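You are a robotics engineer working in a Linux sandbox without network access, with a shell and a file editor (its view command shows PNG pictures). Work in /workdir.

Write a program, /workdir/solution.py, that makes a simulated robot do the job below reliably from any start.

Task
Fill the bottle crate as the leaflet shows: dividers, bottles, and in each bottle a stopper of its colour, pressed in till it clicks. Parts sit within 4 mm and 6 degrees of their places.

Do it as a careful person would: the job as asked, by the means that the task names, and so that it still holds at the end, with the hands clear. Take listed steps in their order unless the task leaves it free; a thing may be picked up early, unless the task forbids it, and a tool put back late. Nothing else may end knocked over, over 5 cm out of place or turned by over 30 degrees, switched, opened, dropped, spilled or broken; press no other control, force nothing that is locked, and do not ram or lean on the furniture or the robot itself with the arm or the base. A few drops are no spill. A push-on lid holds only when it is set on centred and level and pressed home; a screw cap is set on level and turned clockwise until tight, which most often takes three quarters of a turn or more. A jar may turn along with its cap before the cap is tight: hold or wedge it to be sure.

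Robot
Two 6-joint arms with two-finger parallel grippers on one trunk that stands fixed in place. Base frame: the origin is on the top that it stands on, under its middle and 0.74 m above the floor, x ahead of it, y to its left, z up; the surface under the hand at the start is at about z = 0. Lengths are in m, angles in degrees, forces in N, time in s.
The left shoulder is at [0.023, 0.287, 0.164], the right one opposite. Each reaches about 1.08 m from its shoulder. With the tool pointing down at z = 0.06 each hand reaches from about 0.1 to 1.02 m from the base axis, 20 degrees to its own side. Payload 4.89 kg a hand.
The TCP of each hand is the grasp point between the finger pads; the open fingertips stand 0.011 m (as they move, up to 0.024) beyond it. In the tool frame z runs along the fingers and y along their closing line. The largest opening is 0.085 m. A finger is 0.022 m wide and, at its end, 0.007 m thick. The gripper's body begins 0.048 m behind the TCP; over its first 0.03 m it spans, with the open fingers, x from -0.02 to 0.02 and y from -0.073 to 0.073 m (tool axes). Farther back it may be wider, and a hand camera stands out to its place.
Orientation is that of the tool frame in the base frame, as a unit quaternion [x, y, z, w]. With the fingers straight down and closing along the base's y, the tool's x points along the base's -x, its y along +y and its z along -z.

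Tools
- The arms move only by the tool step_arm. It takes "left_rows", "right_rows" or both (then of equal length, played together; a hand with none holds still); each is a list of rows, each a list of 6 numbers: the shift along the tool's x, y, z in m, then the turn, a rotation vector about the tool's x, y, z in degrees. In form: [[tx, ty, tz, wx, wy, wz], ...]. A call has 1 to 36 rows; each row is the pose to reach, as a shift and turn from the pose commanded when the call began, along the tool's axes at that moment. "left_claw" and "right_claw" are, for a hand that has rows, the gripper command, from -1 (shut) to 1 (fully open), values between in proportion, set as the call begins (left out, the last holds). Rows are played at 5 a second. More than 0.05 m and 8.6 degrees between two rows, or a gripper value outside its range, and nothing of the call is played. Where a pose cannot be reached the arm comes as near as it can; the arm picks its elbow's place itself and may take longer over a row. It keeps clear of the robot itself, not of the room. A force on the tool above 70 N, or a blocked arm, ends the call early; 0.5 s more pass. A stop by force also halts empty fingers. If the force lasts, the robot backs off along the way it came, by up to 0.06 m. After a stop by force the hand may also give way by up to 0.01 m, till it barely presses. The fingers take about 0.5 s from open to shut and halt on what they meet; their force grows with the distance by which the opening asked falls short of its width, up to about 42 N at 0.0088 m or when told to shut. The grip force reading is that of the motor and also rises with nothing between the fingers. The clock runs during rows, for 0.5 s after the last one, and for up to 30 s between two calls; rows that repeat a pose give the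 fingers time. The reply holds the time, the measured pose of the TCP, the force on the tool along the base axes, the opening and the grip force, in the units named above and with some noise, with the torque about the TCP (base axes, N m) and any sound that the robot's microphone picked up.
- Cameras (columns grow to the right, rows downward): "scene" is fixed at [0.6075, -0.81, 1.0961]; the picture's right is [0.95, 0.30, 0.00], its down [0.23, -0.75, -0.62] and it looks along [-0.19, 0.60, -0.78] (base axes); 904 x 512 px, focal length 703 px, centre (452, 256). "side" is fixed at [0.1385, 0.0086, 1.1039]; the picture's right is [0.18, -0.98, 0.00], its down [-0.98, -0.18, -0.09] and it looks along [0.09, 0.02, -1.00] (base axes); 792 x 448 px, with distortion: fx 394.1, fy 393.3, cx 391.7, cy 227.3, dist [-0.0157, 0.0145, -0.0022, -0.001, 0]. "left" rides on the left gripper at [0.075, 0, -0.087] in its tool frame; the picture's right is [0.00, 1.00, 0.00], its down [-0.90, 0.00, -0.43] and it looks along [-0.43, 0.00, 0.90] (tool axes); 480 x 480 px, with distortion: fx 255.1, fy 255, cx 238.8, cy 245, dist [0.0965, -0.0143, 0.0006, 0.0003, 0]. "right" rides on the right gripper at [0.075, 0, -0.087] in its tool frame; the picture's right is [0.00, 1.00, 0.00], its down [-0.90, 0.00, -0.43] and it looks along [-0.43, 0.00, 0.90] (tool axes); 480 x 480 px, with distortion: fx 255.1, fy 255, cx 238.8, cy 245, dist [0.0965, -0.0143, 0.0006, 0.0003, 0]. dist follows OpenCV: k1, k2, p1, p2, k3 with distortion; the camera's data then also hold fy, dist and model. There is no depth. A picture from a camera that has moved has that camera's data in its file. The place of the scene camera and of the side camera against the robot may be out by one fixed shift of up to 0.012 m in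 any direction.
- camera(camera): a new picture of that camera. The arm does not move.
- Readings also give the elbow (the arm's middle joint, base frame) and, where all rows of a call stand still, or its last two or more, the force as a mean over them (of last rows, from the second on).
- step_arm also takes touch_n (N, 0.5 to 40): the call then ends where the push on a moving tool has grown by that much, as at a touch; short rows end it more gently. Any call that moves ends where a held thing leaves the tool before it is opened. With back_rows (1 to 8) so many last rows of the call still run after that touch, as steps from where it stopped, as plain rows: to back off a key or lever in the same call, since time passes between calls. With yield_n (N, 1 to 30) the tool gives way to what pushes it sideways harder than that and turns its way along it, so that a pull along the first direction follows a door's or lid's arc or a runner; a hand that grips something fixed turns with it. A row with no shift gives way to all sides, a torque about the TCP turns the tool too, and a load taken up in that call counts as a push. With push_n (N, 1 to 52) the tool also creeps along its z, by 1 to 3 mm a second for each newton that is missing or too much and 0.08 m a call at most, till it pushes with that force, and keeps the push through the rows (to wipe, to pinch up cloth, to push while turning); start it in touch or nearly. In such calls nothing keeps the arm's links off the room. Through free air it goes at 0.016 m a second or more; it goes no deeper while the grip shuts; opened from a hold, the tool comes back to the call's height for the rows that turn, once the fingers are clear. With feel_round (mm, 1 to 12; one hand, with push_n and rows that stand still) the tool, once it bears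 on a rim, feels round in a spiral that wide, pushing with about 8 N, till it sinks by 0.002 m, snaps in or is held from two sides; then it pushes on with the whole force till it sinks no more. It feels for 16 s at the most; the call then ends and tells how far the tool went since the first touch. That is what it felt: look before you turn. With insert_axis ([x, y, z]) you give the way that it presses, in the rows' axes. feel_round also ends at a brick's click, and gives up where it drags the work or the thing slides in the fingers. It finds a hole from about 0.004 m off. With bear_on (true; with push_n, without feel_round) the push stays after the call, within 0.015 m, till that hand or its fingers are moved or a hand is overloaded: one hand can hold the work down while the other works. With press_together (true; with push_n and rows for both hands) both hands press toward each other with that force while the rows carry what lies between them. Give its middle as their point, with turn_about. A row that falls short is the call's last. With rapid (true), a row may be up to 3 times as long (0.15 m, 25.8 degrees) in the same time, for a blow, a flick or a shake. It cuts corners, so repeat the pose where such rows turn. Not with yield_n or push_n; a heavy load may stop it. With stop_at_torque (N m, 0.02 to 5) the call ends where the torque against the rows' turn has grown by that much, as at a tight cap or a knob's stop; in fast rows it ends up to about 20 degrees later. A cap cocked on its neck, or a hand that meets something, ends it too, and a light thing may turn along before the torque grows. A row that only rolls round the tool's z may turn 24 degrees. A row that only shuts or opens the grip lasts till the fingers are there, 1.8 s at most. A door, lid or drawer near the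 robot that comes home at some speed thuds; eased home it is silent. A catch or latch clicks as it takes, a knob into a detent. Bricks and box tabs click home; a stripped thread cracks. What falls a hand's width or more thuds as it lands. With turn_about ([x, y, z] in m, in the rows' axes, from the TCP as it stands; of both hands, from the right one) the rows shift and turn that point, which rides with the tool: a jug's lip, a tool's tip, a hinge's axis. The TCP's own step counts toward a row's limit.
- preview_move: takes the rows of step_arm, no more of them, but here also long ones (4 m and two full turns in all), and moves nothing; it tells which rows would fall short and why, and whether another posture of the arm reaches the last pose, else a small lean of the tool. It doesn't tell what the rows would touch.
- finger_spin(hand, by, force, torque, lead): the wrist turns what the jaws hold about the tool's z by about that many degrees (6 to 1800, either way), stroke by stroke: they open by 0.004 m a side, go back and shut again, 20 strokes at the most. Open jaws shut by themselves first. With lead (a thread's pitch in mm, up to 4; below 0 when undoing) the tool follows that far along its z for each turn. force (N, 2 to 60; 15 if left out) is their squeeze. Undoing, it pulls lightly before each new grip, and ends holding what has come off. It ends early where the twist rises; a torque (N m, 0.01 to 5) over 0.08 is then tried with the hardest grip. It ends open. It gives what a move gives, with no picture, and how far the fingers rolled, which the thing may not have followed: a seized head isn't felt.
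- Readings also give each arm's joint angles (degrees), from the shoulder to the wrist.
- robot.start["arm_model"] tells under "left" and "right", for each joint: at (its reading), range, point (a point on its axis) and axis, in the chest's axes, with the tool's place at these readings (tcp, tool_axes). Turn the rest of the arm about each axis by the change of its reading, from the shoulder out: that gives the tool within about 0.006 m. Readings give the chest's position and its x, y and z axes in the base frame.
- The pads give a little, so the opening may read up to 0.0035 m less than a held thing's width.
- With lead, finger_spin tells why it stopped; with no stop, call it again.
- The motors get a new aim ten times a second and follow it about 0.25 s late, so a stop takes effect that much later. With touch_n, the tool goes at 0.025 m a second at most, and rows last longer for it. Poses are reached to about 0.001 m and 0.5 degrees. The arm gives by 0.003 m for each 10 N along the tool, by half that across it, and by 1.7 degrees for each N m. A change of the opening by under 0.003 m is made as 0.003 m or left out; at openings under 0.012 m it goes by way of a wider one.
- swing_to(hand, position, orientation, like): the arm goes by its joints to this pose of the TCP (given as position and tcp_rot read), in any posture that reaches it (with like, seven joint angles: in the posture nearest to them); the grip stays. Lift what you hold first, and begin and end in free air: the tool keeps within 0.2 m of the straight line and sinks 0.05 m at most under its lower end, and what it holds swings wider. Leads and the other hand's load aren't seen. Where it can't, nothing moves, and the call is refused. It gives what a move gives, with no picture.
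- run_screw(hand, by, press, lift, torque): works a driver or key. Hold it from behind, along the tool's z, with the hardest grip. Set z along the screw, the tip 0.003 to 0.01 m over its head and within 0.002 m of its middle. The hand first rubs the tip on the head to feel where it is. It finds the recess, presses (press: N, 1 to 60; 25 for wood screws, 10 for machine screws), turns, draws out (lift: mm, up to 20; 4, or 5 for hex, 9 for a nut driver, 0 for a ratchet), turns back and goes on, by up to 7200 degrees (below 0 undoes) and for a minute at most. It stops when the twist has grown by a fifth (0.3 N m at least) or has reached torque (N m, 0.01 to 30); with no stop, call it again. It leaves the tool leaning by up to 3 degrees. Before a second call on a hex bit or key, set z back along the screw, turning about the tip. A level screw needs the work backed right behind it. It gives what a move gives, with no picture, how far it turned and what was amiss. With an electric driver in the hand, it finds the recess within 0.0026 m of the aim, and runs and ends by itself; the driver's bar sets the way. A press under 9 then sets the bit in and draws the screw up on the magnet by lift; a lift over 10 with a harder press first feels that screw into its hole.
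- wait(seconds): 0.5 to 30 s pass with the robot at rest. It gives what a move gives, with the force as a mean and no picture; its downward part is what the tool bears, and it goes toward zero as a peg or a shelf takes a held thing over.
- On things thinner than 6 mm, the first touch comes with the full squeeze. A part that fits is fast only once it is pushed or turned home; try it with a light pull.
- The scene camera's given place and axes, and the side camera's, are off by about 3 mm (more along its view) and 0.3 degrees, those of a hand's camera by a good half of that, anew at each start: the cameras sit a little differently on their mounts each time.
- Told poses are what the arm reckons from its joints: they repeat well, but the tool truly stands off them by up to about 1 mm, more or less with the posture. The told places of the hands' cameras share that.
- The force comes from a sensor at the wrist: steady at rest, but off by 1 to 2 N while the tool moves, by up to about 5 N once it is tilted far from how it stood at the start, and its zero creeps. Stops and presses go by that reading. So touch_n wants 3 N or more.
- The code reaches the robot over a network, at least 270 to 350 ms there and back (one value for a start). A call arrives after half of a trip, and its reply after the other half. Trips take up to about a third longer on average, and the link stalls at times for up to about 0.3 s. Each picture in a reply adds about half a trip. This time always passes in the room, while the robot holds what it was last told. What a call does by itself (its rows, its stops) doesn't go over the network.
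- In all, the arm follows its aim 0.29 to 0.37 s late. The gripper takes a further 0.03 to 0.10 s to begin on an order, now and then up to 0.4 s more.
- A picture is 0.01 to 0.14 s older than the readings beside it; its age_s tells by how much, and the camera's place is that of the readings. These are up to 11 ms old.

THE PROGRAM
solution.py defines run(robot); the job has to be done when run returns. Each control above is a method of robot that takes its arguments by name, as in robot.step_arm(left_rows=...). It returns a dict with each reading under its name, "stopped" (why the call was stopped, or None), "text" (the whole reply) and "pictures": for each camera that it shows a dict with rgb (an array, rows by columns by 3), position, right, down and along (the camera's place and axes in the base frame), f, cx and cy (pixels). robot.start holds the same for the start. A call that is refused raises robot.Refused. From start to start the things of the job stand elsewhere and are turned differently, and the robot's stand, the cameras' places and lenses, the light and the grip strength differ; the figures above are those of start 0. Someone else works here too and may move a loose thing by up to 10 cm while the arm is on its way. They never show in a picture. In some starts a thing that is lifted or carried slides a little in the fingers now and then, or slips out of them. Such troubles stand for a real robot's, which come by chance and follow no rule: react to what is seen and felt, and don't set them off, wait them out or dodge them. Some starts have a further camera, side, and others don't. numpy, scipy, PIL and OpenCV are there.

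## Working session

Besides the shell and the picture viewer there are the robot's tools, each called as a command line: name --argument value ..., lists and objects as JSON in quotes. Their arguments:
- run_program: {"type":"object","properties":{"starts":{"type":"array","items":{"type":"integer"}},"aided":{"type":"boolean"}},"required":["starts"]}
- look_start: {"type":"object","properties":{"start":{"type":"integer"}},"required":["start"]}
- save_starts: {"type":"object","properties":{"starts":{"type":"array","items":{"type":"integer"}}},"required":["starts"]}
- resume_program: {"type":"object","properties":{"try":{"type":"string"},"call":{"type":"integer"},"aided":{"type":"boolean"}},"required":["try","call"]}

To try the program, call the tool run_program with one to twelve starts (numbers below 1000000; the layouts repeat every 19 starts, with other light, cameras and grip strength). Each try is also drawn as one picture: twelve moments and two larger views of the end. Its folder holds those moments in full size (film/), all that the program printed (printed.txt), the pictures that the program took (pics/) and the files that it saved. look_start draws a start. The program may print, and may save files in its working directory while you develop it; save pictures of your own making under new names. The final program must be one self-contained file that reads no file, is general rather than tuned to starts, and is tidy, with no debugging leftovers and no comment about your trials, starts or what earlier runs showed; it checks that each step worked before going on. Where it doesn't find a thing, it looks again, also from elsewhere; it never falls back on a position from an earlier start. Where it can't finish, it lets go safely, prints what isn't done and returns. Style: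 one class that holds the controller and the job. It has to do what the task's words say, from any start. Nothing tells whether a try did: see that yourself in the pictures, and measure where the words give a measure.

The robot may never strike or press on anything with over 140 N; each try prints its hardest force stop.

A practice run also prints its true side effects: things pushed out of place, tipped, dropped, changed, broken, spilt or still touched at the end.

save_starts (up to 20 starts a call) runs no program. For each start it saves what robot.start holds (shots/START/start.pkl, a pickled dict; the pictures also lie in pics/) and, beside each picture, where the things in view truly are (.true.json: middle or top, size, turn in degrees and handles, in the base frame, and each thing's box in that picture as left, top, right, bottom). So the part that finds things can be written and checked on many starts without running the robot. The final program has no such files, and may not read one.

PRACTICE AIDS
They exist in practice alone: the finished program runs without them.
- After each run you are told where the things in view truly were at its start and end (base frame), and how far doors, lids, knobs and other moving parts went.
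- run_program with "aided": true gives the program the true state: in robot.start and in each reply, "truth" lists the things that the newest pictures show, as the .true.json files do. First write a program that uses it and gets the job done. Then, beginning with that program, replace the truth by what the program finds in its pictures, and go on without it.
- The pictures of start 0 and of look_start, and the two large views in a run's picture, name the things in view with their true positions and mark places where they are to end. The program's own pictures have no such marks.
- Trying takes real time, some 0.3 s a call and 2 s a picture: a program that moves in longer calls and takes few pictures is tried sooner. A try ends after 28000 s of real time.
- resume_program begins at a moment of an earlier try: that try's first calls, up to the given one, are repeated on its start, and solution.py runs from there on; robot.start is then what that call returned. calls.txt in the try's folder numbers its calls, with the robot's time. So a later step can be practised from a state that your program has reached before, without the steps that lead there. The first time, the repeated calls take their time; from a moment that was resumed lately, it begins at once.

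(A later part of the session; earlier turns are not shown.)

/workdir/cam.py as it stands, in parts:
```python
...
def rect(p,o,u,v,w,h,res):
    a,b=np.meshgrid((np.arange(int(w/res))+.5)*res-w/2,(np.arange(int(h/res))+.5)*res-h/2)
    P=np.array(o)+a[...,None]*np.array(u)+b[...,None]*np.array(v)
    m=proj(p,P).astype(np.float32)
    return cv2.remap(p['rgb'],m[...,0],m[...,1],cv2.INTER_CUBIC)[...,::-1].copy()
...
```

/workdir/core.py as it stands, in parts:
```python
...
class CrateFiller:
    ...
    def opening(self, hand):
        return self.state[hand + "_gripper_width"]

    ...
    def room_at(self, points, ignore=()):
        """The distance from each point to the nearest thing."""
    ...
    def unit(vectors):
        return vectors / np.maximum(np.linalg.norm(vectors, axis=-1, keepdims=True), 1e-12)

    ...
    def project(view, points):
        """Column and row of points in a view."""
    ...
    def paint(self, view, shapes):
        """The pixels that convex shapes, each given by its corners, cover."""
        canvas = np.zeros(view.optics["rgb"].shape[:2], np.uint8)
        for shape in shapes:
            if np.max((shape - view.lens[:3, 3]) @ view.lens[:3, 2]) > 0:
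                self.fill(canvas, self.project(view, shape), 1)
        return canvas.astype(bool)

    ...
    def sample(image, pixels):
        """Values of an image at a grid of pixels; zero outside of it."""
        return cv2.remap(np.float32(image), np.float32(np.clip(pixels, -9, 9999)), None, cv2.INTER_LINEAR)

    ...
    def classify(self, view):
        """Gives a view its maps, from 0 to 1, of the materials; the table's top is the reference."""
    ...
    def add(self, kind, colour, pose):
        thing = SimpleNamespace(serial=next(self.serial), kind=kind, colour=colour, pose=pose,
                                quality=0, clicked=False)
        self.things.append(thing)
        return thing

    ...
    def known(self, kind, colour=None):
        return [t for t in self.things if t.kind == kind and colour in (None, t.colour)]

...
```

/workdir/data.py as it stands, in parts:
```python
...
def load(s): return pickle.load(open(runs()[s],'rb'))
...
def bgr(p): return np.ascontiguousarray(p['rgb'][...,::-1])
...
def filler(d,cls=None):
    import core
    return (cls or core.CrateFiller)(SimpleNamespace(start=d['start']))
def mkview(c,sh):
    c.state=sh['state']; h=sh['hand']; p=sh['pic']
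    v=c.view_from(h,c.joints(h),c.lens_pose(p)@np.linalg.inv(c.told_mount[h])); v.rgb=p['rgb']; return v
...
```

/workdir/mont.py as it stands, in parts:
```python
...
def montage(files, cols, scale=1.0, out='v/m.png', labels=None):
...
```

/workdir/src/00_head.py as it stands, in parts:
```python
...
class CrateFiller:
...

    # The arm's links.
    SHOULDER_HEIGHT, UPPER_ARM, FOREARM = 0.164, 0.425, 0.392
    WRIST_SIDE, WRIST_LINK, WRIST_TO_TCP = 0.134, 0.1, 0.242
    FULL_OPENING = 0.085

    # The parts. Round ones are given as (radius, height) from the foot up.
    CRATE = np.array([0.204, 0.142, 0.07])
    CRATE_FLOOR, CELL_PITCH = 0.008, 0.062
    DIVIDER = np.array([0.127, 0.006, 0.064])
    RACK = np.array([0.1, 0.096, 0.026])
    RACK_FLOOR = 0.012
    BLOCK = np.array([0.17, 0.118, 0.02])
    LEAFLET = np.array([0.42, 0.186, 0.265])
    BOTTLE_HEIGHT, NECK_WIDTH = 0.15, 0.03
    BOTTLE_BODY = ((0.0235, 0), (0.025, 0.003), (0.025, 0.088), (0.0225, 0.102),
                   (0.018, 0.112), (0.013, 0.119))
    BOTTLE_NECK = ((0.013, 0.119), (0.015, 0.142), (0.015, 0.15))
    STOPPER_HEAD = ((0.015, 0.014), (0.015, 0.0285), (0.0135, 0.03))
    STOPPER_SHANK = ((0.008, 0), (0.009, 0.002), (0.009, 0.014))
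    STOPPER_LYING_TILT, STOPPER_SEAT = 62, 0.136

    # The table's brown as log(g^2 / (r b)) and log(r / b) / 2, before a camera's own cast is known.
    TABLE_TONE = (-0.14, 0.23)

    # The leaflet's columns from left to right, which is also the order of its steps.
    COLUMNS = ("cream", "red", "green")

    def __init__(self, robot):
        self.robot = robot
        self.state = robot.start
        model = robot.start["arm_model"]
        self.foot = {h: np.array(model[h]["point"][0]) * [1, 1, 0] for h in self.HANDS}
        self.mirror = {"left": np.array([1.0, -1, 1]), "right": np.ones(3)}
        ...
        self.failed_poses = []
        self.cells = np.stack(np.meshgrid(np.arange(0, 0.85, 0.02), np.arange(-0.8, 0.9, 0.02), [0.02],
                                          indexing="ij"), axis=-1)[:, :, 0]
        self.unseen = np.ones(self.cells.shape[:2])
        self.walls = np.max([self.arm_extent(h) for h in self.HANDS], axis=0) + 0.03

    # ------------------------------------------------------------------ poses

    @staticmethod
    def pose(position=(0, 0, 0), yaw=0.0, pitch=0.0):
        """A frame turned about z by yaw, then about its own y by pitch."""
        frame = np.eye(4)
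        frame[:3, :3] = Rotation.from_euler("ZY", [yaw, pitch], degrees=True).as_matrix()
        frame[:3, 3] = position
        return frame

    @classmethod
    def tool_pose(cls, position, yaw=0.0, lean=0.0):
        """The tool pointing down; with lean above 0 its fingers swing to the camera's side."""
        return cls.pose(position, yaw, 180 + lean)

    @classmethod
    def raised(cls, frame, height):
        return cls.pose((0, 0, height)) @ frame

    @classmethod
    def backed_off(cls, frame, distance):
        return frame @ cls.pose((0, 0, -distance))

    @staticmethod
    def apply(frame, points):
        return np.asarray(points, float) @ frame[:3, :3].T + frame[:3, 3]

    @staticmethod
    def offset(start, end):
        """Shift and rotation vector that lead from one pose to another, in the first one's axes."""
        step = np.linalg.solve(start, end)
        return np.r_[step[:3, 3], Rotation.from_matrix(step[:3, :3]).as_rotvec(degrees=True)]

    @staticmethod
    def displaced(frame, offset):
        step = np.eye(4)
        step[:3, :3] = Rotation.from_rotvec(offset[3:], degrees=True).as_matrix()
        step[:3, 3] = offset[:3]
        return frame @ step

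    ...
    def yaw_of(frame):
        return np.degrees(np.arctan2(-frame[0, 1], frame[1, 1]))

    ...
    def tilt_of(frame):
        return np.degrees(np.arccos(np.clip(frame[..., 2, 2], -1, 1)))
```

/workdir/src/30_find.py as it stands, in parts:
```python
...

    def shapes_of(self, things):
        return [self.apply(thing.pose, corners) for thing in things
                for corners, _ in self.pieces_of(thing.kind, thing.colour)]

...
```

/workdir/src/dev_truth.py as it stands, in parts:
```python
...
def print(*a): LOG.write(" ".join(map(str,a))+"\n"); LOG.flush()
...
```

View /workdir/v/m.png

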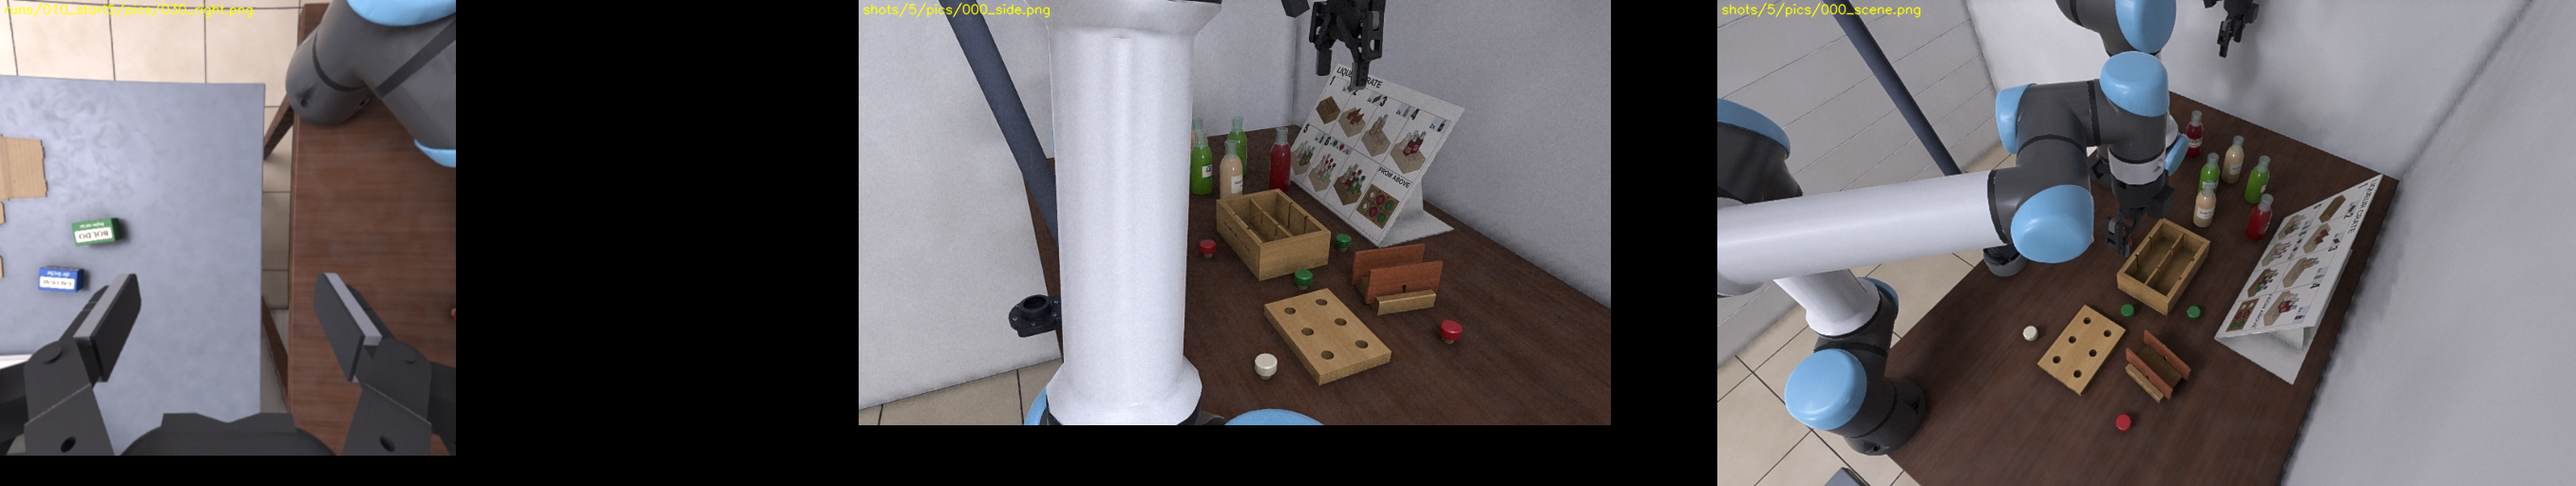

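```bash
cd /workdir && cat >> data.py <<'E'
def job(path):
    """full-job recording with pictures attached"""
    d=pickle.load(open(path+'/shots.pkl','rb')); files=[f for f in sorted(glob.glob(path+'/pics/*.png')) if not f.split('/')[-1].startswith('000')]
    for sh,f in zip(d['shots'],files): sh['pic']['rgb']=cv2.imread(f)[...,::-1].copy(); sh['file']=f
    return d
def restore(c,sh):
    """puts the recorded map into a filler; returns the view"""
    c.things=[]
    for kind,col,P,serial in sh['things']: c.add(kind,col,P.copy()).serial=serial
    c.held=dict.fromkeys(c.HANDS); h=sh['hand']
    v=mkview(c,sh)
    if sh['held']:
        x=[t for t in c.things if t.serial==sh['held'][0]][0]; c.held[h]=SimpleNamespace(thing=x,grip=sh['held'][1].copy(),width=c.opening(h)); x.pose=v.tool@c.held[h].grip
    c.classify(v); return v
def zoom(im,centre,w,s):
    x,y=np.clip(np.int32(centre)-w//2,0,np.array(im.shape[1::-1])-w); return cv2.resize(im[y:y+w,x:x+w],None,fx=s,fy=s,interpolation=cv2.INTER_CUBIC),np.array([x,y])
E
cat > t_rect.py <<'E'
from data import *; from mont import montage; import cam
d=job('runs/010_start9'); c=filler(d); ims=[]
for k,sh in enumerate(d['shots']): print(k,sh['tag'],sh['caller'][-2],end='; ')
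for k in (9,10,13):
    sh=d['shots'][k]; v=restore(c,sh); P=c.known('crate')[0].pose
    for z in (0.07,):
        im=cam.rect(sh['pic'],P[:3,3]+[0,0,z],P[:3,0],-P[:3,1],0.23,0.17,0.00025); ims.append(im)
montage(ims,2,1,'v/m.png')
E
python3 t_rect.py
```

```text
0  survey; 1  survey; 2  explore; 3  explore; 4  explore; 5  explore; 6  explore; 7 divider None [-0.031, 0.0] pick; 8 divider None [-0.031, 0.0] insert; 9 divider None [-0.031, 0.0] release; 10 divider None [0.031, 0.0] pick; 11 divider None [0.031, 0.0] insert; 12 divider None [0.031, 0.0] release; 13 bottle cream [-0.062, 0.031] pick; 14 bottle cream [-0.062, 0.031] insert; 15 bottle cream [-0.062, 0.031] release; 16 bottle cream [-0.062, -0.031] pick; 17 bottle cream [-0.062, -0.031] insert; 18 bottle cream [-0.062, -0.031] release; 19 bottle red [0.0, 0.031] pick; 20 bottle red [0.0, 0.031] insert; 21 bottle red [0.0, 0.031] release; 22 bottle red [0.0, -0.031] pick; 23 bottle red [0.0, -0.031] insert; 24 bottle red [0.0, -0.031] release; 25 bottle green [0.062, 0.031] pick; 26 bottle green [0.062, 0.031] insert; 27 bottle green [0.062, 0.031] release; 28 bottle green [0.062, -0.031] pick; 29 bottle green [0.062, -0.031] insert; 30 bottle green [0.062, -0.031] release; 31 stopper cream [-0.062, 0.031] pick; 32 stopper cream [-0.062, 0.031] insert; 33 stopper cream [-0.062, 0.031] release; 34 stopper cream [-0.062, -0.031] pick; 35 stopper cream [-0.062, -0.031] insert; 36 stopper cream [-0.062, -0.031] release; 37 stopper red [0.0, 0.031] pick; 38 stopper red [0.0, 0.031] insert; 39 stopper red [0.0, 0.031] release; 40 stopper red [0.0, -0.031] pick; 41 stopper red [0.0, -0.031] insert; 42 stopper red [0.0, -0.031] release; 43 stopper green [0.062, 0.031] pick; 44 stopper green [0.062, 0.031] insert; 45 stopper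 green [0.062, 0.031] release; 46 stopper green [0.062, -0.031] pick; 47 stopper green [0.062, -0.031] insert; 48 stopper green [0.062, -0.031] release; 
```

View /workdir/v/m.png

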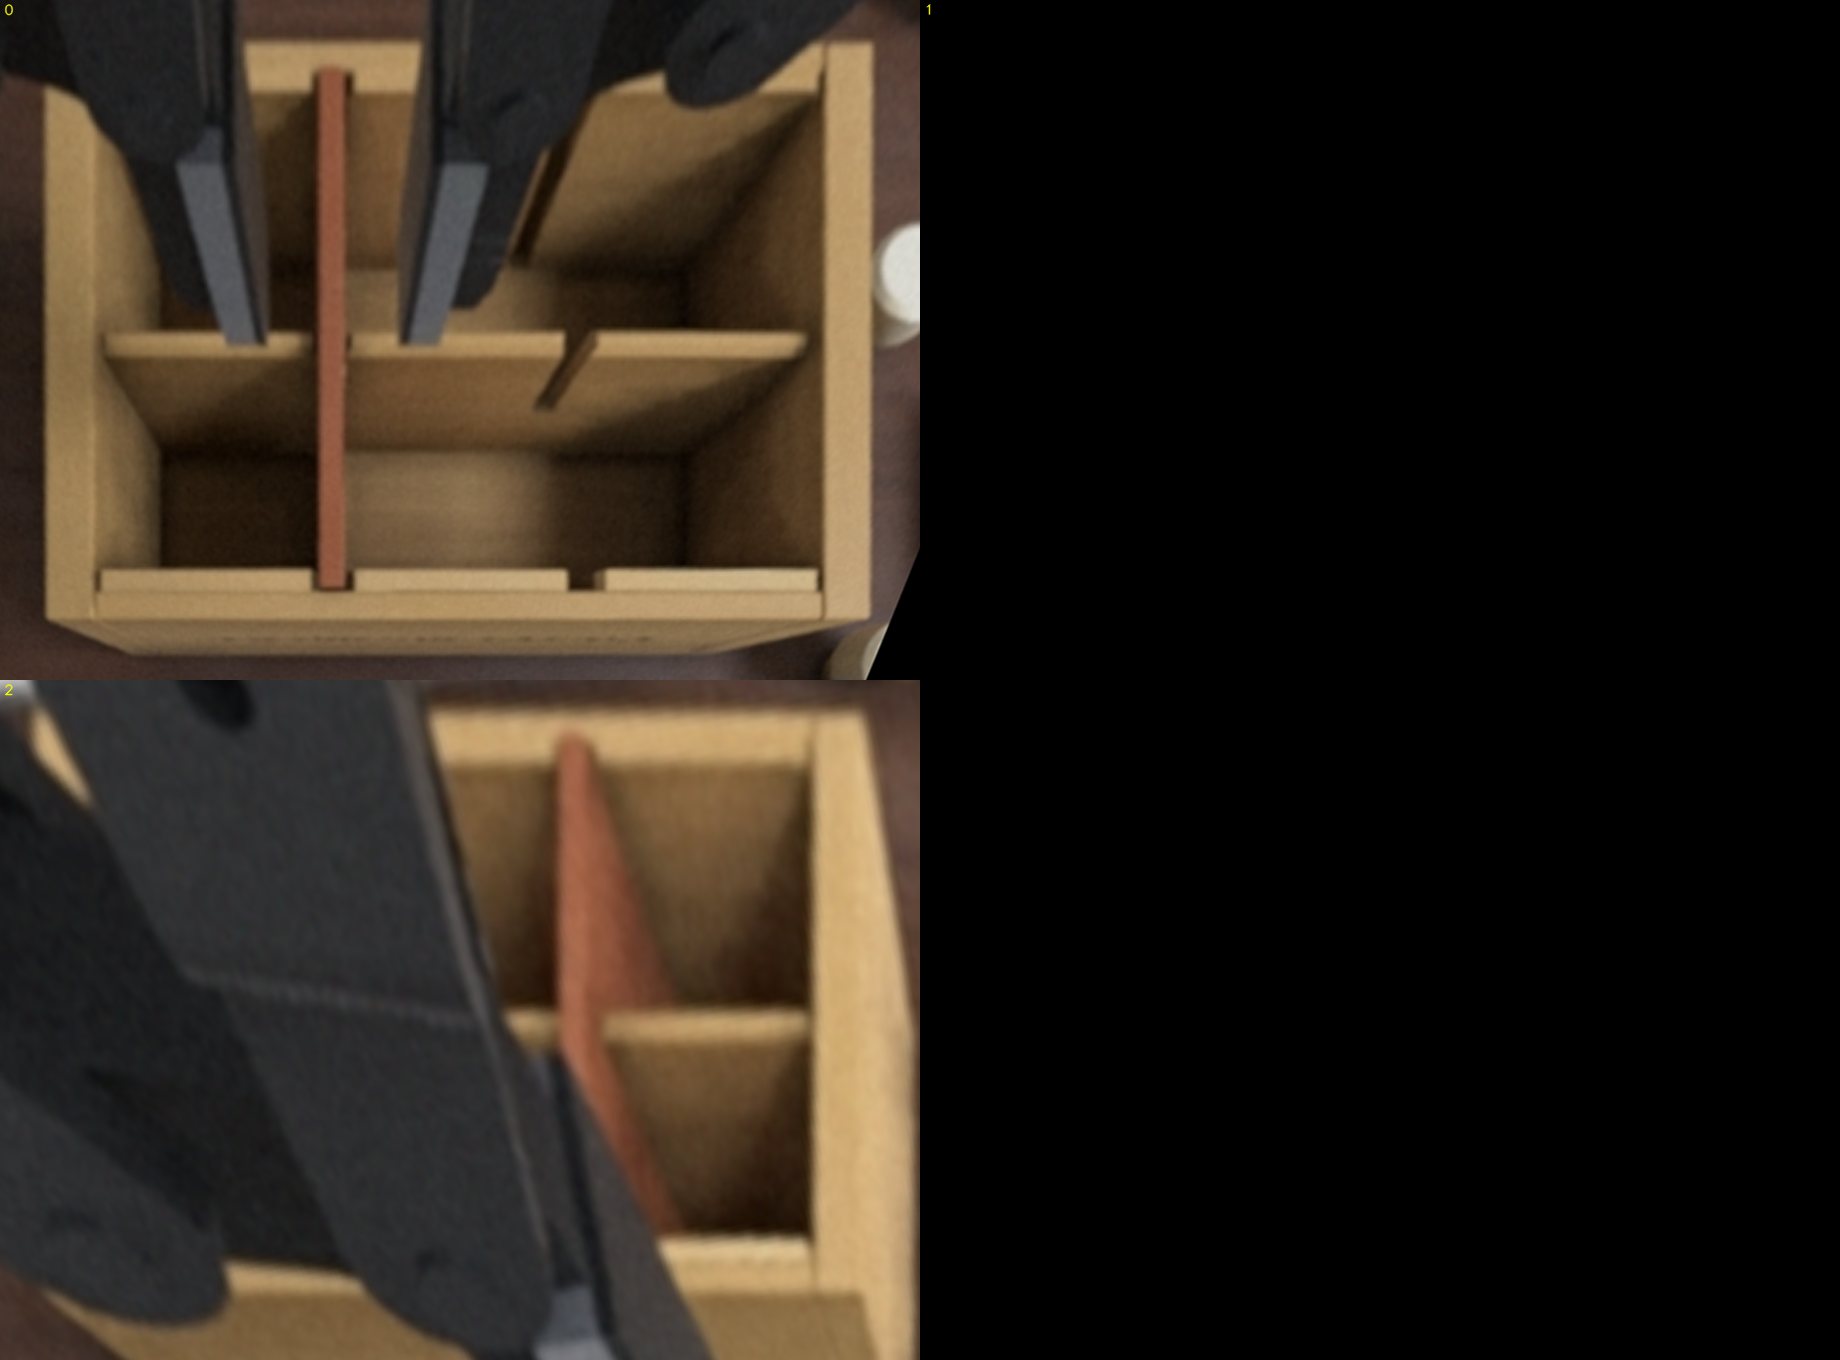

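```bash
cd /workdir && cat > src/35_fit.py <<'E'

    # ------------------------------------------------------------------ measuring things by their edges

    @classmethod
    @functools.cache
    def edges_of(cls, kind):
        """Convex pieces whose outlines show as edges: the solid ones, and flat ones that face up."""
        if kind == "bottle":
            return ([cls.lathe(cls.BOTTLE_BODY), cls.lathe(cls.BOTTLE_NECK)],
                    [cls.lathe([(radius, cls.BOTTLE_HEIGHT)]) for radius in (0.015, cls.BORE / 2)])
        if kind == "stopper":
            return ([cls.lathe(cls.STOPPER_HEAD), cls.lathe(cls.STOPPER_SHANK)],
                    [cls.lathe(cls.STOPPER_HEAD[-1:])])
        size = getattr(cls, kind.upper())
        tops = [size, size - (2 * cls.CRATE_WALL, 2 * cls.CRATE_WALL, 0)]
        return [cls.box(size)], [cls.box(top, low=1) for top in tops[:1 + (kind == "crate")]]

    def edge_points(self, view, thing):
        """Points on the edges of a thing that the view shows, and the picture's normal at each."""
        eye = view.lens[:3, 3]
        solids, flats = ([self.apply(thing.pose, piece) for piece in pieces]
                         for pieces in self.edges_of(thing.kind))
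        solids.sort(key=lambda piece: np.linalg.norm(piece.mean(axis=0) - eye))
        flats = [piece for piece in flats if self.unit(eye - piece[0]) @ thing.pose[:3, 2] > 0.15]
        points, normals = [], []
        for index, piece in enumerate(flats + solids):
            local = (piece - eye) @ view.lens[:3, :3]
            flat = np.float32(local[:, :2] / np.maximum(local[:, 2:], 0.002))
            hull = cv2.convexHull(flat * 100, returnPoints=False).ravel()
            loop = piece[np.r_[hull, hull[0]]]
            way = np.r_[0, np.cumsum(np.linalg.norm(np.diff(loop, axis=0), axis=1))]
            marks = np.arange(0, way[-1], np.linalg.norm(piece.mean(axis=0) - eye) / 160)
            here, before, after = (np.transpose([np.interp(marks + step, way, axis, period=way[-1])
                                                 for axis in loop.T]) for step in (0, -0.0008, 0.0008))
            pixels = self.project(view, here)
            first = self.unit(pixels - self.project(view, before))
            second = self.unit(self.project(view, after) - pixels)
            hidden = ~view.free
            if index >= len(flats):
                hidden = hidden | self.paint(view, flats[:1] + solids[:index - len(flats)])
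            clear = cv2.erode(np.uint8(~hidden), np.ones((5, 5)), borderValue=0)
            shown = (self.sample(clear, pixels[None])[0] > 0.99) & (np.sum(first * second, 1) > 0.9)
            points.append(here[shown])
            normals.append(self.unit(first + second)[shown] @ [[0, -1], [1, 0]])
        points, normals = np.concatenate(points), np.concatenate(normals)
        sight = eye - points
        shares = np.linspace(0, 0.8, 40)[:, None, None]
        shown = self.room_at(points + shares * sight, [thing]).min(axis=0) > 0.001
        return points[shown], normals[shown]

    def edge_strength(self, view, pixels, normals, offsets):
        """How fast the colour changes across each edge point, at each offset along its normal."""
        grid = pixels[:, None] + offsets[:, None] * normals[:, None]
        along = normals[:, None, ::-1] * (1, -1)
        image = cv2.GaussianBlur(np.float32(view.rgb), (0, 0), 0.7)
        colours = np.mean([self.sample(image, grid + step * along) for step in (-1, 0, 1)], axis=0)
        change = np.gradient(colours, offsets, axis=1)
        change -= 0.6 * change.mean(axis=2, keepdims=True)
        return np.linalg.norm(change, axis=2) / (10 + np.sqrt(colours.mean(axis=(1, 2))))[:, None]

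    def fit(self, view, thing, frame, spread):
        """Moves a thing until its edges lie on those in a view. Returns the share that do.

        spread: how far it may be off, as shifts along and turns about the axes of frame.
        """
        def pose_at(steps):
            return self.displaced(frame, steps * spread) @ relative

        relative, steps, share = np.linalg.solve(frame, thing.pose), np.zeros(6), 0
        offsets = np.arange(-20, 20.1, 0.25)
        for search in (True, False, False):
            points, normals = self.edge_points(view, thing)
            if len(points) < 20:
                return 0
            pixels, own = self.project(view, points), self.apply(np.linalg.inv(thing.pose), points)
            slopes = np.transpose([np.sum((self.project(view, self.apply(pose_at(steps + nudge), own))
                                           - pixels) * normals, axis=1) for nudge in np.eye(6) / 50]) * 50
            weights = np.sum(slopes * np.linalg.solve(slopes.T @ slopes + np.eye(6), slopes.T).T, axis=1)
            weights = np.sqrt(weights / weights.mean())
            strength = self.edge_strength(view, pixels, normals, offsets)
            change = self.best_change(strength, offsets, slopes, weights) if search else np.zeros(6)
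            for width in (1.2, 0.8, 0.8) if search else (0.8, 0.6, 0.6):
                gaps, firmness = self.nearest_edges(strength, offsets, slopes @ change)
                trust = weights * firmness / (1 + (gaps / width) ** 2) ** 2 / self.EDGE_NOISE ** 2
                change += np.linalg.solve(slopes.T * trust @ slopes + np.eye(6),
                                          slopes.T @ (trust * gaps) - steps - change)
            steps += change
            thing.pose = pose_at(steps)
            share = np.average(firmness * np.exp(-gaps ** 2 / 2), weights=weights)
        view.debug = pixels + normals * (slopes @ change)[:, None], normals, gaps, firmness, own
        return share

    @staticmethod
    def nearest_edges(strength, offsets, expected):
        """For each point the way to the nearest clear edge, and from 0 to 1 how clear that is."""
        left, middle, right = strength[:, :-2], strength[:, 1:-1], strength[:, 2:]
        apart = offsets[1:-1] - expected[:, None]
        firmness = middle ** 2 / (middle ** 2 + 0.12 ** 2) * ((middle > left) & (middle >= right))
        pick = np.arange(len(expected)), np.argmax(firmness * np.exp(-apart ** 2 / 4), axis=1)
        fine = (right - left)[pick] / np.maximum((4 * middle - 2 * left - 2 * right)[pick], 1e-6)
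        return apart[pick] + np.clip(fine, -0.5, 0.5) * (offsets[1] - offsets[0]), firmness[pick]

    def best_change(self, strength, offsets, slopes, weights):
        """The change of pose, in spreads, that puts the most points on edges: a narrowing search."""
        sharp = strength - ndimage.uniform_filter1d(strength, 33, axis=1) / 2
        worth = sharp / (np.abs(sharp) + 0.2) * weights[:, None] / len(weights)
        best = np.zeros((1, 6))
        for blur, scatter in zip((6, 5, 4, 3, 2, 2, 1), 0.62 ** np.arange(7)):
            smooth = ndimage.gaussian_filter1d(worth, blur, axis=1)
            tries = np.resize(best, (1500, 6))
            fresh = self.random.normal(size=tries.shape) * scatter
            tries = np.r_[best, tries + fresh * (self.random.uniform(size=tries.shape) < 0.7)]
            columns = np.int32(np.clip((tries @ slopes.T - offsets[0]) * 4 + 0.5, 0, len(offsets) - 1))
            scores = smooth[np.arange(len(smooth)), columns].sum(axis=1) - 0.004 * np.sum(tries ** 2, 1)
            best = tries[np.argsort(-scores)[:25]]
        return best[0]
E
python3 - <<'E'
import re
p='/workdir/src/30_find.py'; s=open(p).read()
old=s[s.index('    @classmethod\n    @functools.cache\n    def pieces_of'):s.index('    def shapes_of')]
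new='''    @staticmethod
    def lathe(rings, count=40):
        turns = np.linspace(0, 2 * np.pi, count, endpoint=False)
        return np.array([(r * np.cos(t), r * np.sin(t), z) for r, z in rings for t in turns])

    @staticmethod
    def box(size, left=-0.5, right=0.5, low=0):
        return size * np.array(list(itertools.product((left, right), (-0.5, 0.5), (low, 1))))

    @classmethod
    @functools.cache
    def pieces_of(cls, kind, colour):
        """A thing as convex pieces, each (corners, material); the first one is the main one."""
        if kind == "bottle":
            return [(cls.lathe(cls.BOTTLE_BODY, 16), "wood" if colour == "cream" else colour),
                    (cls.lathe(cls.BOTTLE_NECK, 16), "paper")]
        if kind == "stopper":
            return [(cls.lathe(cls.STOPPER_HEAD, 16), colour), (cls.lathe(cls.STOPPER_SHANK, 16), "wood")]
        if kind == "divider":
            return [(cls.box(cls.DIVIDER, *part), "divider")
                    for part in ((-0.5, 0.5, 0.5), (-0.5, -0.03), (0.03, 0.5))]
        if kind == "leaflet":
            return [(cls.LEAFLET * [(x, y - 0.5, y) for x in np.linspace(-0.5, 0.5, 5)
                                    for y in np.linspace(0, 1, 5)], "paper")]
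        return [(cls.box(getattr(cls, kind.upper())), "wood")]

'''
s=s.replace(old,new); open(p,'w').write(s)
p='/workdir/src/00_head.py'; s=open(p).read()
s=s.replace("CRATE_FLOOR, CELL_PITCH = 0.008, 0.062","CRATE_FLOOR, CRATE_WALL, CELL_PITCH = 0.008, 0.012, 0.062")
s=s.replace("BOTTLE_HEIGHT, NECK_WIDTH = 0.15, 0.03","BOTTLE_HEIGHT, BORE = 0.15, 0.0186")
s=s.replace("    # The leaflet's columns","    EDGE_NOISE = 1.0\n\n    # The leaflet's columns")
open(p,'w').write(s)
E
./mk truth; cat > t_fit.py <<'E'
from data import *; from mont import montage; import sys,time
np.set_printoptions(suppress=True,linewidth=200,precision=1)
def draw(c,v,w=None):
    px,n,g,f,own=v.debug; lo,hi=px.min(0),px.max(0); w=int(min(max(hi-lo)+30,480)); s=640/w
    im,o=zoom(bgr(dict(rgb=v.rgb)),(lo+hi)/2,w,s)
    for p,gi,fi in zip(px,g,f):
        q=(p-o+.5)*s-.5; cv2.circle(im,tuple(np.int32(q*8).tolist()),10,(0,255,0) if abs(gi)<.7 and fi>.4 else (0,255,255) if abs(gi)<.7 else (0,0,255),-1,cv2.LINE_AA,3)
    return im[:640,:640]
def truth_of(c,sh,x):
    T=[t for t in sh['truth'] if t['name'].split()[-1]==x.kind]
    mid=c.apply(x.pose,[0,0,T[0]['size'][2]/2]); t=min(T,key=lambda t:np.linalg.norm(t['centre']-mid)); return (mid-t['centre'])*1e3,t
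if __name__=='__main__':
    d=job('runs/'+sys.argv[1]); c=filler(d); ims=[]; what=sys.argv[2]
    for k,sh in enumerate(d['shots']):
        step=sh['caller'][-2]; kind=sh['tag'].split()[0] if sh['tag'] else ''
        v=None; t0=time.process_time()
        if what=='crate' and step in('insert','release') and kind!='stopper':
            v=restore(c,sh); x=c.known('crate')[0]; x.pose=c.displaced(x.pose,np.random.normal(size=6)*[.002,.002,0,0,0,1]); q=c.fit(v,x,c.raised(x.pose,.07),np.array([.003,.003,.002,0,0,2]))
        if what==kind+'_held' and step=='insert':
            v=restore(c,sh); L=c.held[v.hand]; x=L.thing; F=c.displaced(v.tool,[0,0,.012,0,0,0]); q=c.fit(v,x,F,np.array([.002,.002,.003,.3,3,.4]))
            print('   change',c.offset(F,x.pose@np.linalg.inv(v.tool@L.grip)@F)*[1e3,1e3,1e3,1,1,1],end=' ')
        if what==kind+'_pick' and step=='pick' or what==kind+'_set' and step=='release' or what=='lip' and kind=='stopper' and step=='insert':
            v=restore(c,sh); kk='bottle' if what=='lip' else kind
            x=min([t for t in c.known(kk)],key=lambda t:np.linalg.norm(c.apply(np.linalg.inv(v.tool),c.apply(t.pose,[0,0,{'bottle':.145,'stopper':.022,'divider':.048}[kk]]))[:2]))
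            x.pose=c.displaced(x.pose,np.random.normal(size=6)*[.0015,.0015,0,0,0,1]); q=c.fit(v,x,x.pose.copy(),np.array([.003,.003,.002*(kind=='divider'),0,0,2*(kind=='divider')]))
        if v:
            e,t=truth_of(c,sh,x); print(k,v.hand[0],step,'q %.2f'%q,'n',len(v.debug[0]),'err',e,'tool',e@v.tool[:3,:3],'yaw %.2f'%((c.yaw_of(x.pose)-t['yaw']+90)%180-90) if x.kind in('crate','divider') else '','tilt %.1f'%c.tilt_of(x.pose),t['tilt'],'cpu %.2f'%(time.process_time()-t0)); ims.append(draw(c,v))
    montage(ims[:6],3,1,'v/m.png')
E
export OMP_NUM_THREADS=1; python3 t_fit.py 010_start9 crate;
```

```text
8 r insert q 0.90 n 870 err [1.  0.7 2. ] tool [-1.   0.7 -2. ] yaw -0.04 tilt 0.0 0 cpu 0.26
9 r release q 0.91 n 929 err [1.  0.7 2. ] tool [-1.   0.7 -2. ] yaw 0.01 tilt 0.0 0 cpu 0.27
11 r insert q 0.92 n 875 err [0.9 0.6 2. ] tool [-1.   0.6 -2. ] yaw 0.04 tilt 0.0 0 cpu 0.23
12 r release q 0.92 n 930 err [0.8 0.7 2.2] tool [-0.8  0.7 -2.2] yaw 0.03 tilt 0.0 0 cpu 0.25
14 r insert q 0.94 n 618 err [1.1 0.9 1.4] tool [-1.3  0.6 -1.4] yaw 0.01 tilt 0.0 0 cpu 0.18
15 r release q 0.94 n 724 err [1.  0.8 1.7] tool [-1.2  0.5 -1.7] yaw 0.01 tilt 0.0 0 cpu 0.21
17 l insert q 0.92 n 507 err [-1.2  2.7 -0.3] tool [ 1.7 -2.4  0.3] yaw -0.08 tilt 0.0 0 cpu 0.17
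18 l release q 0.92 n 640 err [-1.4  2.8 -0.1] tool [ 1.7 -2.6  0.1] yaw -0.07 tilt 0.0 0 cpu 0.18
20 l insert q 0.93 n 464 err [-1.4  2.8  0.1] tool [ 1.7 -2.6 -0.1] yaw -0.10 tilt 0.0 0 cpu 0.14
21 l release q 0.94 n 602 err [-1.2  2.9  0. ] tool [ 1.9 -2.5 -0. ] yaw -0.05 tilt 0.0 0 cpu 0.17
23 l insert q 0.95 n 474 err [-1.3  3.   0. ] tool [ 2.  -2.7 -0. ] yaw -0.10 tilt 0.0 0 cpu 0.16
24 l release q 0.95 n 573 err [-1.4  3.   0.1] tool [ 1.9 -2.7 -0.1] yaw -0.08 tilt 0.0 0 cpu 0.17
26 l insert q 0.94 n 384 err [-1.1  3.   0.3] tool [ 2.1 -2.4 -0.3] yaw -0.03 tilt 0.0 0 cpu 0.15
27 l release q 0.93 n 408 err [-1.   2.9  0.3] tool [ 2.  -2.3 -0.3] yaw -0.01 tilt 0.0 0 cpu 0.15
29 l insert q 0.96 n 274 err [-1.   2.9  0.3] tool [ 2.  -2.3 -0.3] yaw -0.07 tilt 0.0 0 cpu 0.12
30 l release q 0.96 n 271 err [-1.   2.8 -0.2] tool [ 1.9 -2.3  0.2] yaw -0.05 tilt 0.0 0 cpu 0.13
```

View /workdir/v/m.png

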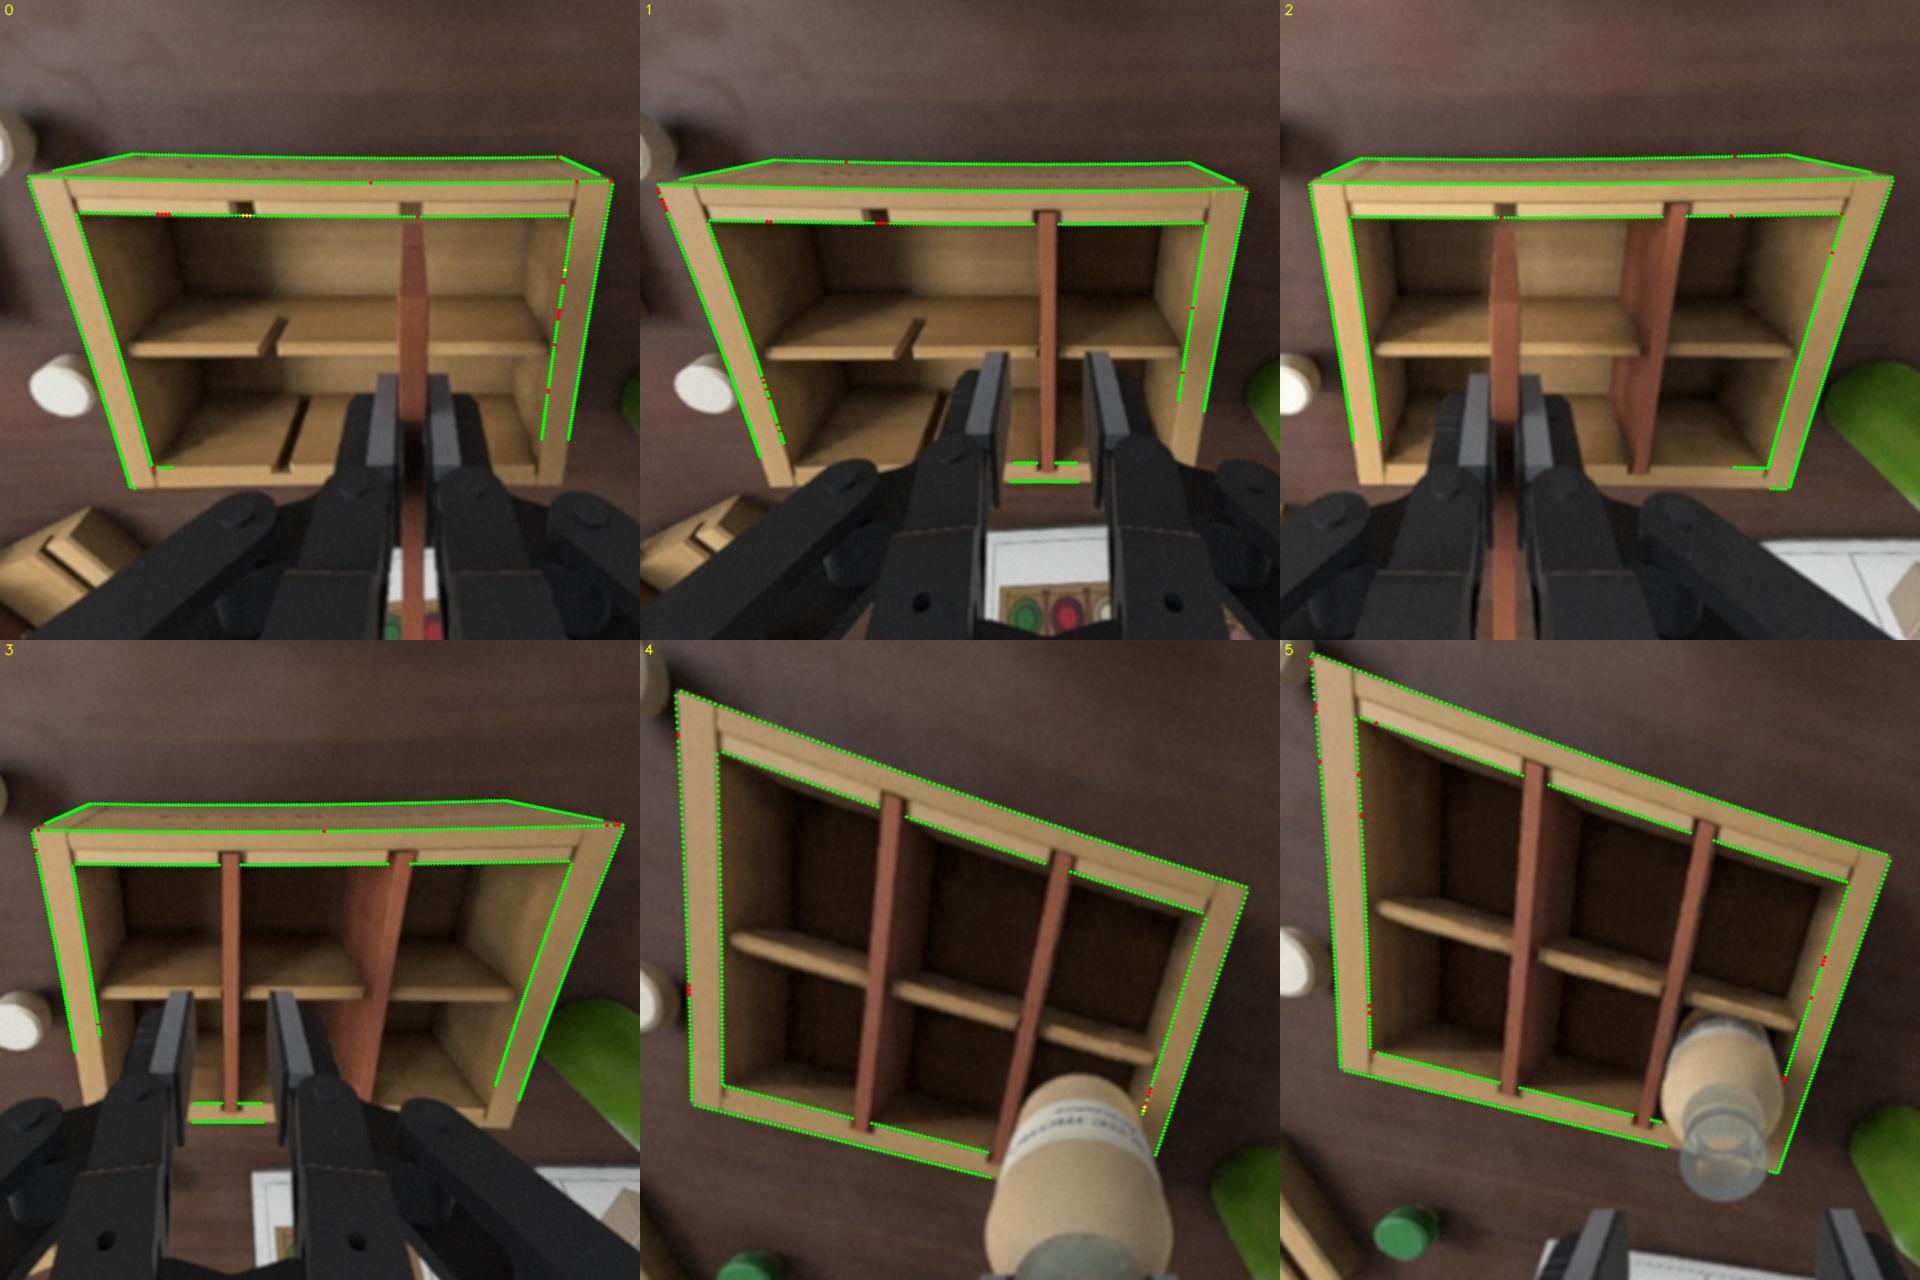

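```bash
cd /workdir && export OMP_NUM_THREADS=1; for r in 010_start4 010_start9; do for w in divider_pick divider_held divider_set; do echo $r $w; python3 t_fit.py $r $w; done; done;  python3 t_fit.py 010_start4 crate | head -5; python3 t_fit.py 010_start7 crate | head -4; python3 t_fit.py 010_start7 divider_pick; python3 t_fit.py 010_start7 divider_held | head -8
```

```text
010_start4 divider_pick
9 r pick q 0.96 n 250 err [-0.   0.2  0.2] tool [ 0.1  0.2 -0.2] yaw -0.47 tilt 0.0 0 cpu 0.10
12 r pick q 0.90 n 304 err [ 0.7  0.7 -1.2] tool [-0.3  1.   1.2] yaw -0.53 tilt 0.0 0 cpu 0.10
010_start4 divider_held
   change [ 0.1  1.3 -0.1  0.  -0.2 -0.2] 10 r insert q 0.89 n 206 err [ 0.1  1.6 -0.2] tool [-0.1  1.6  0.2] yaw 0.18 tilt 0.2 0 cpu 0.09
   change [ 0.3  1.   0.2  0.  -0.5  0. ] 13 r insert q 0.90 n 184 err [-0.6  1.2 -0.3] tool [0.6 1.2 0.3] yaw 0.24 tilt 0.3 0 cpu 0.07
010_start4 divider_set
11 r release q 0.93 n 251 err [-0.9  1.3  0.5] tool [ 0.9  1.3 -0.5] yaw 0.03 tilt 0.0 0 cpu 0.10
14 r release q 0.96 n 222 err [-1.4  1.1  0.1] tool [ 1.4  1.1 -0.1] yaw 0.22 tilt 0.2 0 cpu 0.09
010_start9 divider_pick
7 r pick q 0.90 n 309 err [1.1 0.7 1.2] tool [-1.3  0.1 -1.2] yaw -0.16 tilt 0.0 0 cpu 0.11
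10 r pick q 0.91 n 307 err [0.7 0.8 1.7] tool [-1.   0.4 -1.7] yaw -0.06 tilt 0.0 0 cpu 0.11
010_start9 divider_held
   change [-1.   0.7  0.5  0.2 -0.5  0.4] 8 r insert q 0.84 n 168 err [ 2.2  0.5 -0.5] tool [-2.2  0.5  0.5] yaw -0.35 tilt 0.6 0 cpu 0.08
   change [-0.3  0.6 -3.5  0.1 -1.   0.2] 11 r insert q 0.86 n 170 err [0.6 0.6 4.1] tool [-0.6  0.6 -4.1] yaw -0.06 tilt 1.0 0 cpu 0.07
010_start9 divider_set
9 r release q 0.91 n 224 err [-0.4  1.1  2.2] tool [ 0.4  1.1 -2.2] yaw 0.16 tilt 0.1 0 cpu 0.09
12 r release q 0.94 n 226 err [-0.7  0.2  3.5] tool [ 0.7  0.2 -3.5] yaw -0.02 tilt 0.1 0 cpu 0.09
10 r insert q 0.89 n 939 err [-0.3  1.2 -0.4] tool [0.3 1.2 0.4] yaw 0.07 tilt 0.0 0 cpu 0.29
11 r release q 0.91 n 989 err [-0.1  1.   0.1] tool [ 0.1  1.  -0.1] yaw 0.05 tilt 0.0 0 cpu 0.28
13 r insert q 0.94 n 876 err [-0.1  1.  -0.3] tool [0.1 1.  0.3] yaw 0.06 tilt 0.0 0 cpu 0.24
14 r release q 0.93 n 925 err [-0.2  1.2 -0.3] tool [0.2 1.2 0.3] yaw 0.06 tilt 0.0 0 cpu 0.27
16 r insert q 0.95 n 614 err [-0.   0.9 -0.6] tool [0.  0.9 0.6] yaw -0.01 tilt 0.0 0 cpu 0.17
9 r insert q 0.90 n 926 err [ 1.6 -0.1 -1.9] tool [-1.6 -0.1  1.9] yaw 0.06 tilt 0.0 0 cpu 0.26
10 r insert q 0.88 n 908 err [-0.4 -0.4 -1.7] tool [-0.4  0.4  1.7] yaw 0.05 tilt 0.0 0 cpu 0.24
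11 r insert q 0.87 n 901 err [-0.  -1.  -1.5] tool [-0.   1.   1.5] yaw 0.15 tilt 0.0 0 cpu 0.26
12 r insert q 0.89 n 899 err [ 1.5 -0.5 -1.8] tool [-1.5 -0.5  1.7] yaw 0.14 tilt 0.0 0 cpu 0.25
8 r pick q 0.95 n 247 err [ 1.4 -1.3 -1.9] tool [-1.7 -0.8  1.9] yaw -0.25 tilt 0.0 0 cpu 0.10
   change [-1.4 -0.1  2.5  0.  -1.1 -0.1] 9 r insert q 0.87 n 203 err [ 0.9 -0.4  0.9] tool [-0.9 -0.4 -0.9] yaw 0.03 tilt 1.1 4 cpu 0.08
   change [-0.3 -0.3 -1.1  0.  -1.7 -0.1] 10 r insert q 0.86 n 206 err [ 0.4 -0.7 -0.3] tool [0.4 0.7 0.3] yaw 0.11 tilt 1.9 4 cpu 0.08
   change [ 1.   0.7 -0.5  0.  -1.3 -0.1] 11 r insert q 0.85 n 203 err [ 0.1 -0.4  0.3] tool [ 0.1  0.4 -0.3] yaw 0.17 tilt 1.4 4 cpu 0.08
   change [ 1.1  0.8 -0.3  0.  -1.8 -0.3] 12 r insert q 0.88 n 203 err [ 0.8 -0.   0.1] tool [-0.8 -0.  -0.1] yaw 0.15 tilt 1.5 4 cpu 0.07
   change [ 1.2  0.9 -0.1  0.  -2.2 -0.3] 13 r insert q 0.87 n 205 err [ 1.4 -0.2 -0.3] tool [-1.4 -0.2  0.3] yaw 0.20 tilt 2.4 4 cpu 0.07
   change [-0.5 -0.2 -1.   0.  -1.5 -0.1] 14 r insert q 0.86 n 203 err [-0.  -0.2  0.5] tool [-0.   0.2 -0.5] yaw 0.17 tilt 1.7 4 cpu 0.08
   change [-0.5 -0.1 -0.8  0.  -1.9 -0.1] 15 r insert q 0.85 n 204 err [ 0.8 -0.2 -0.2] tool [0.8 0.2 0.2] yaw 0.16 tilt 2.1 4 cpu 0.08
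   change [ 1.6  0.3 -0.6  0.  -1.7 -0.3] 16 r insert q 0.88 n 204 err [ 0.8  0.  -0. ] tool [-0.8  0.   0. ] yaw 0.18 tilt 1.4 4 cpu 0.07
```

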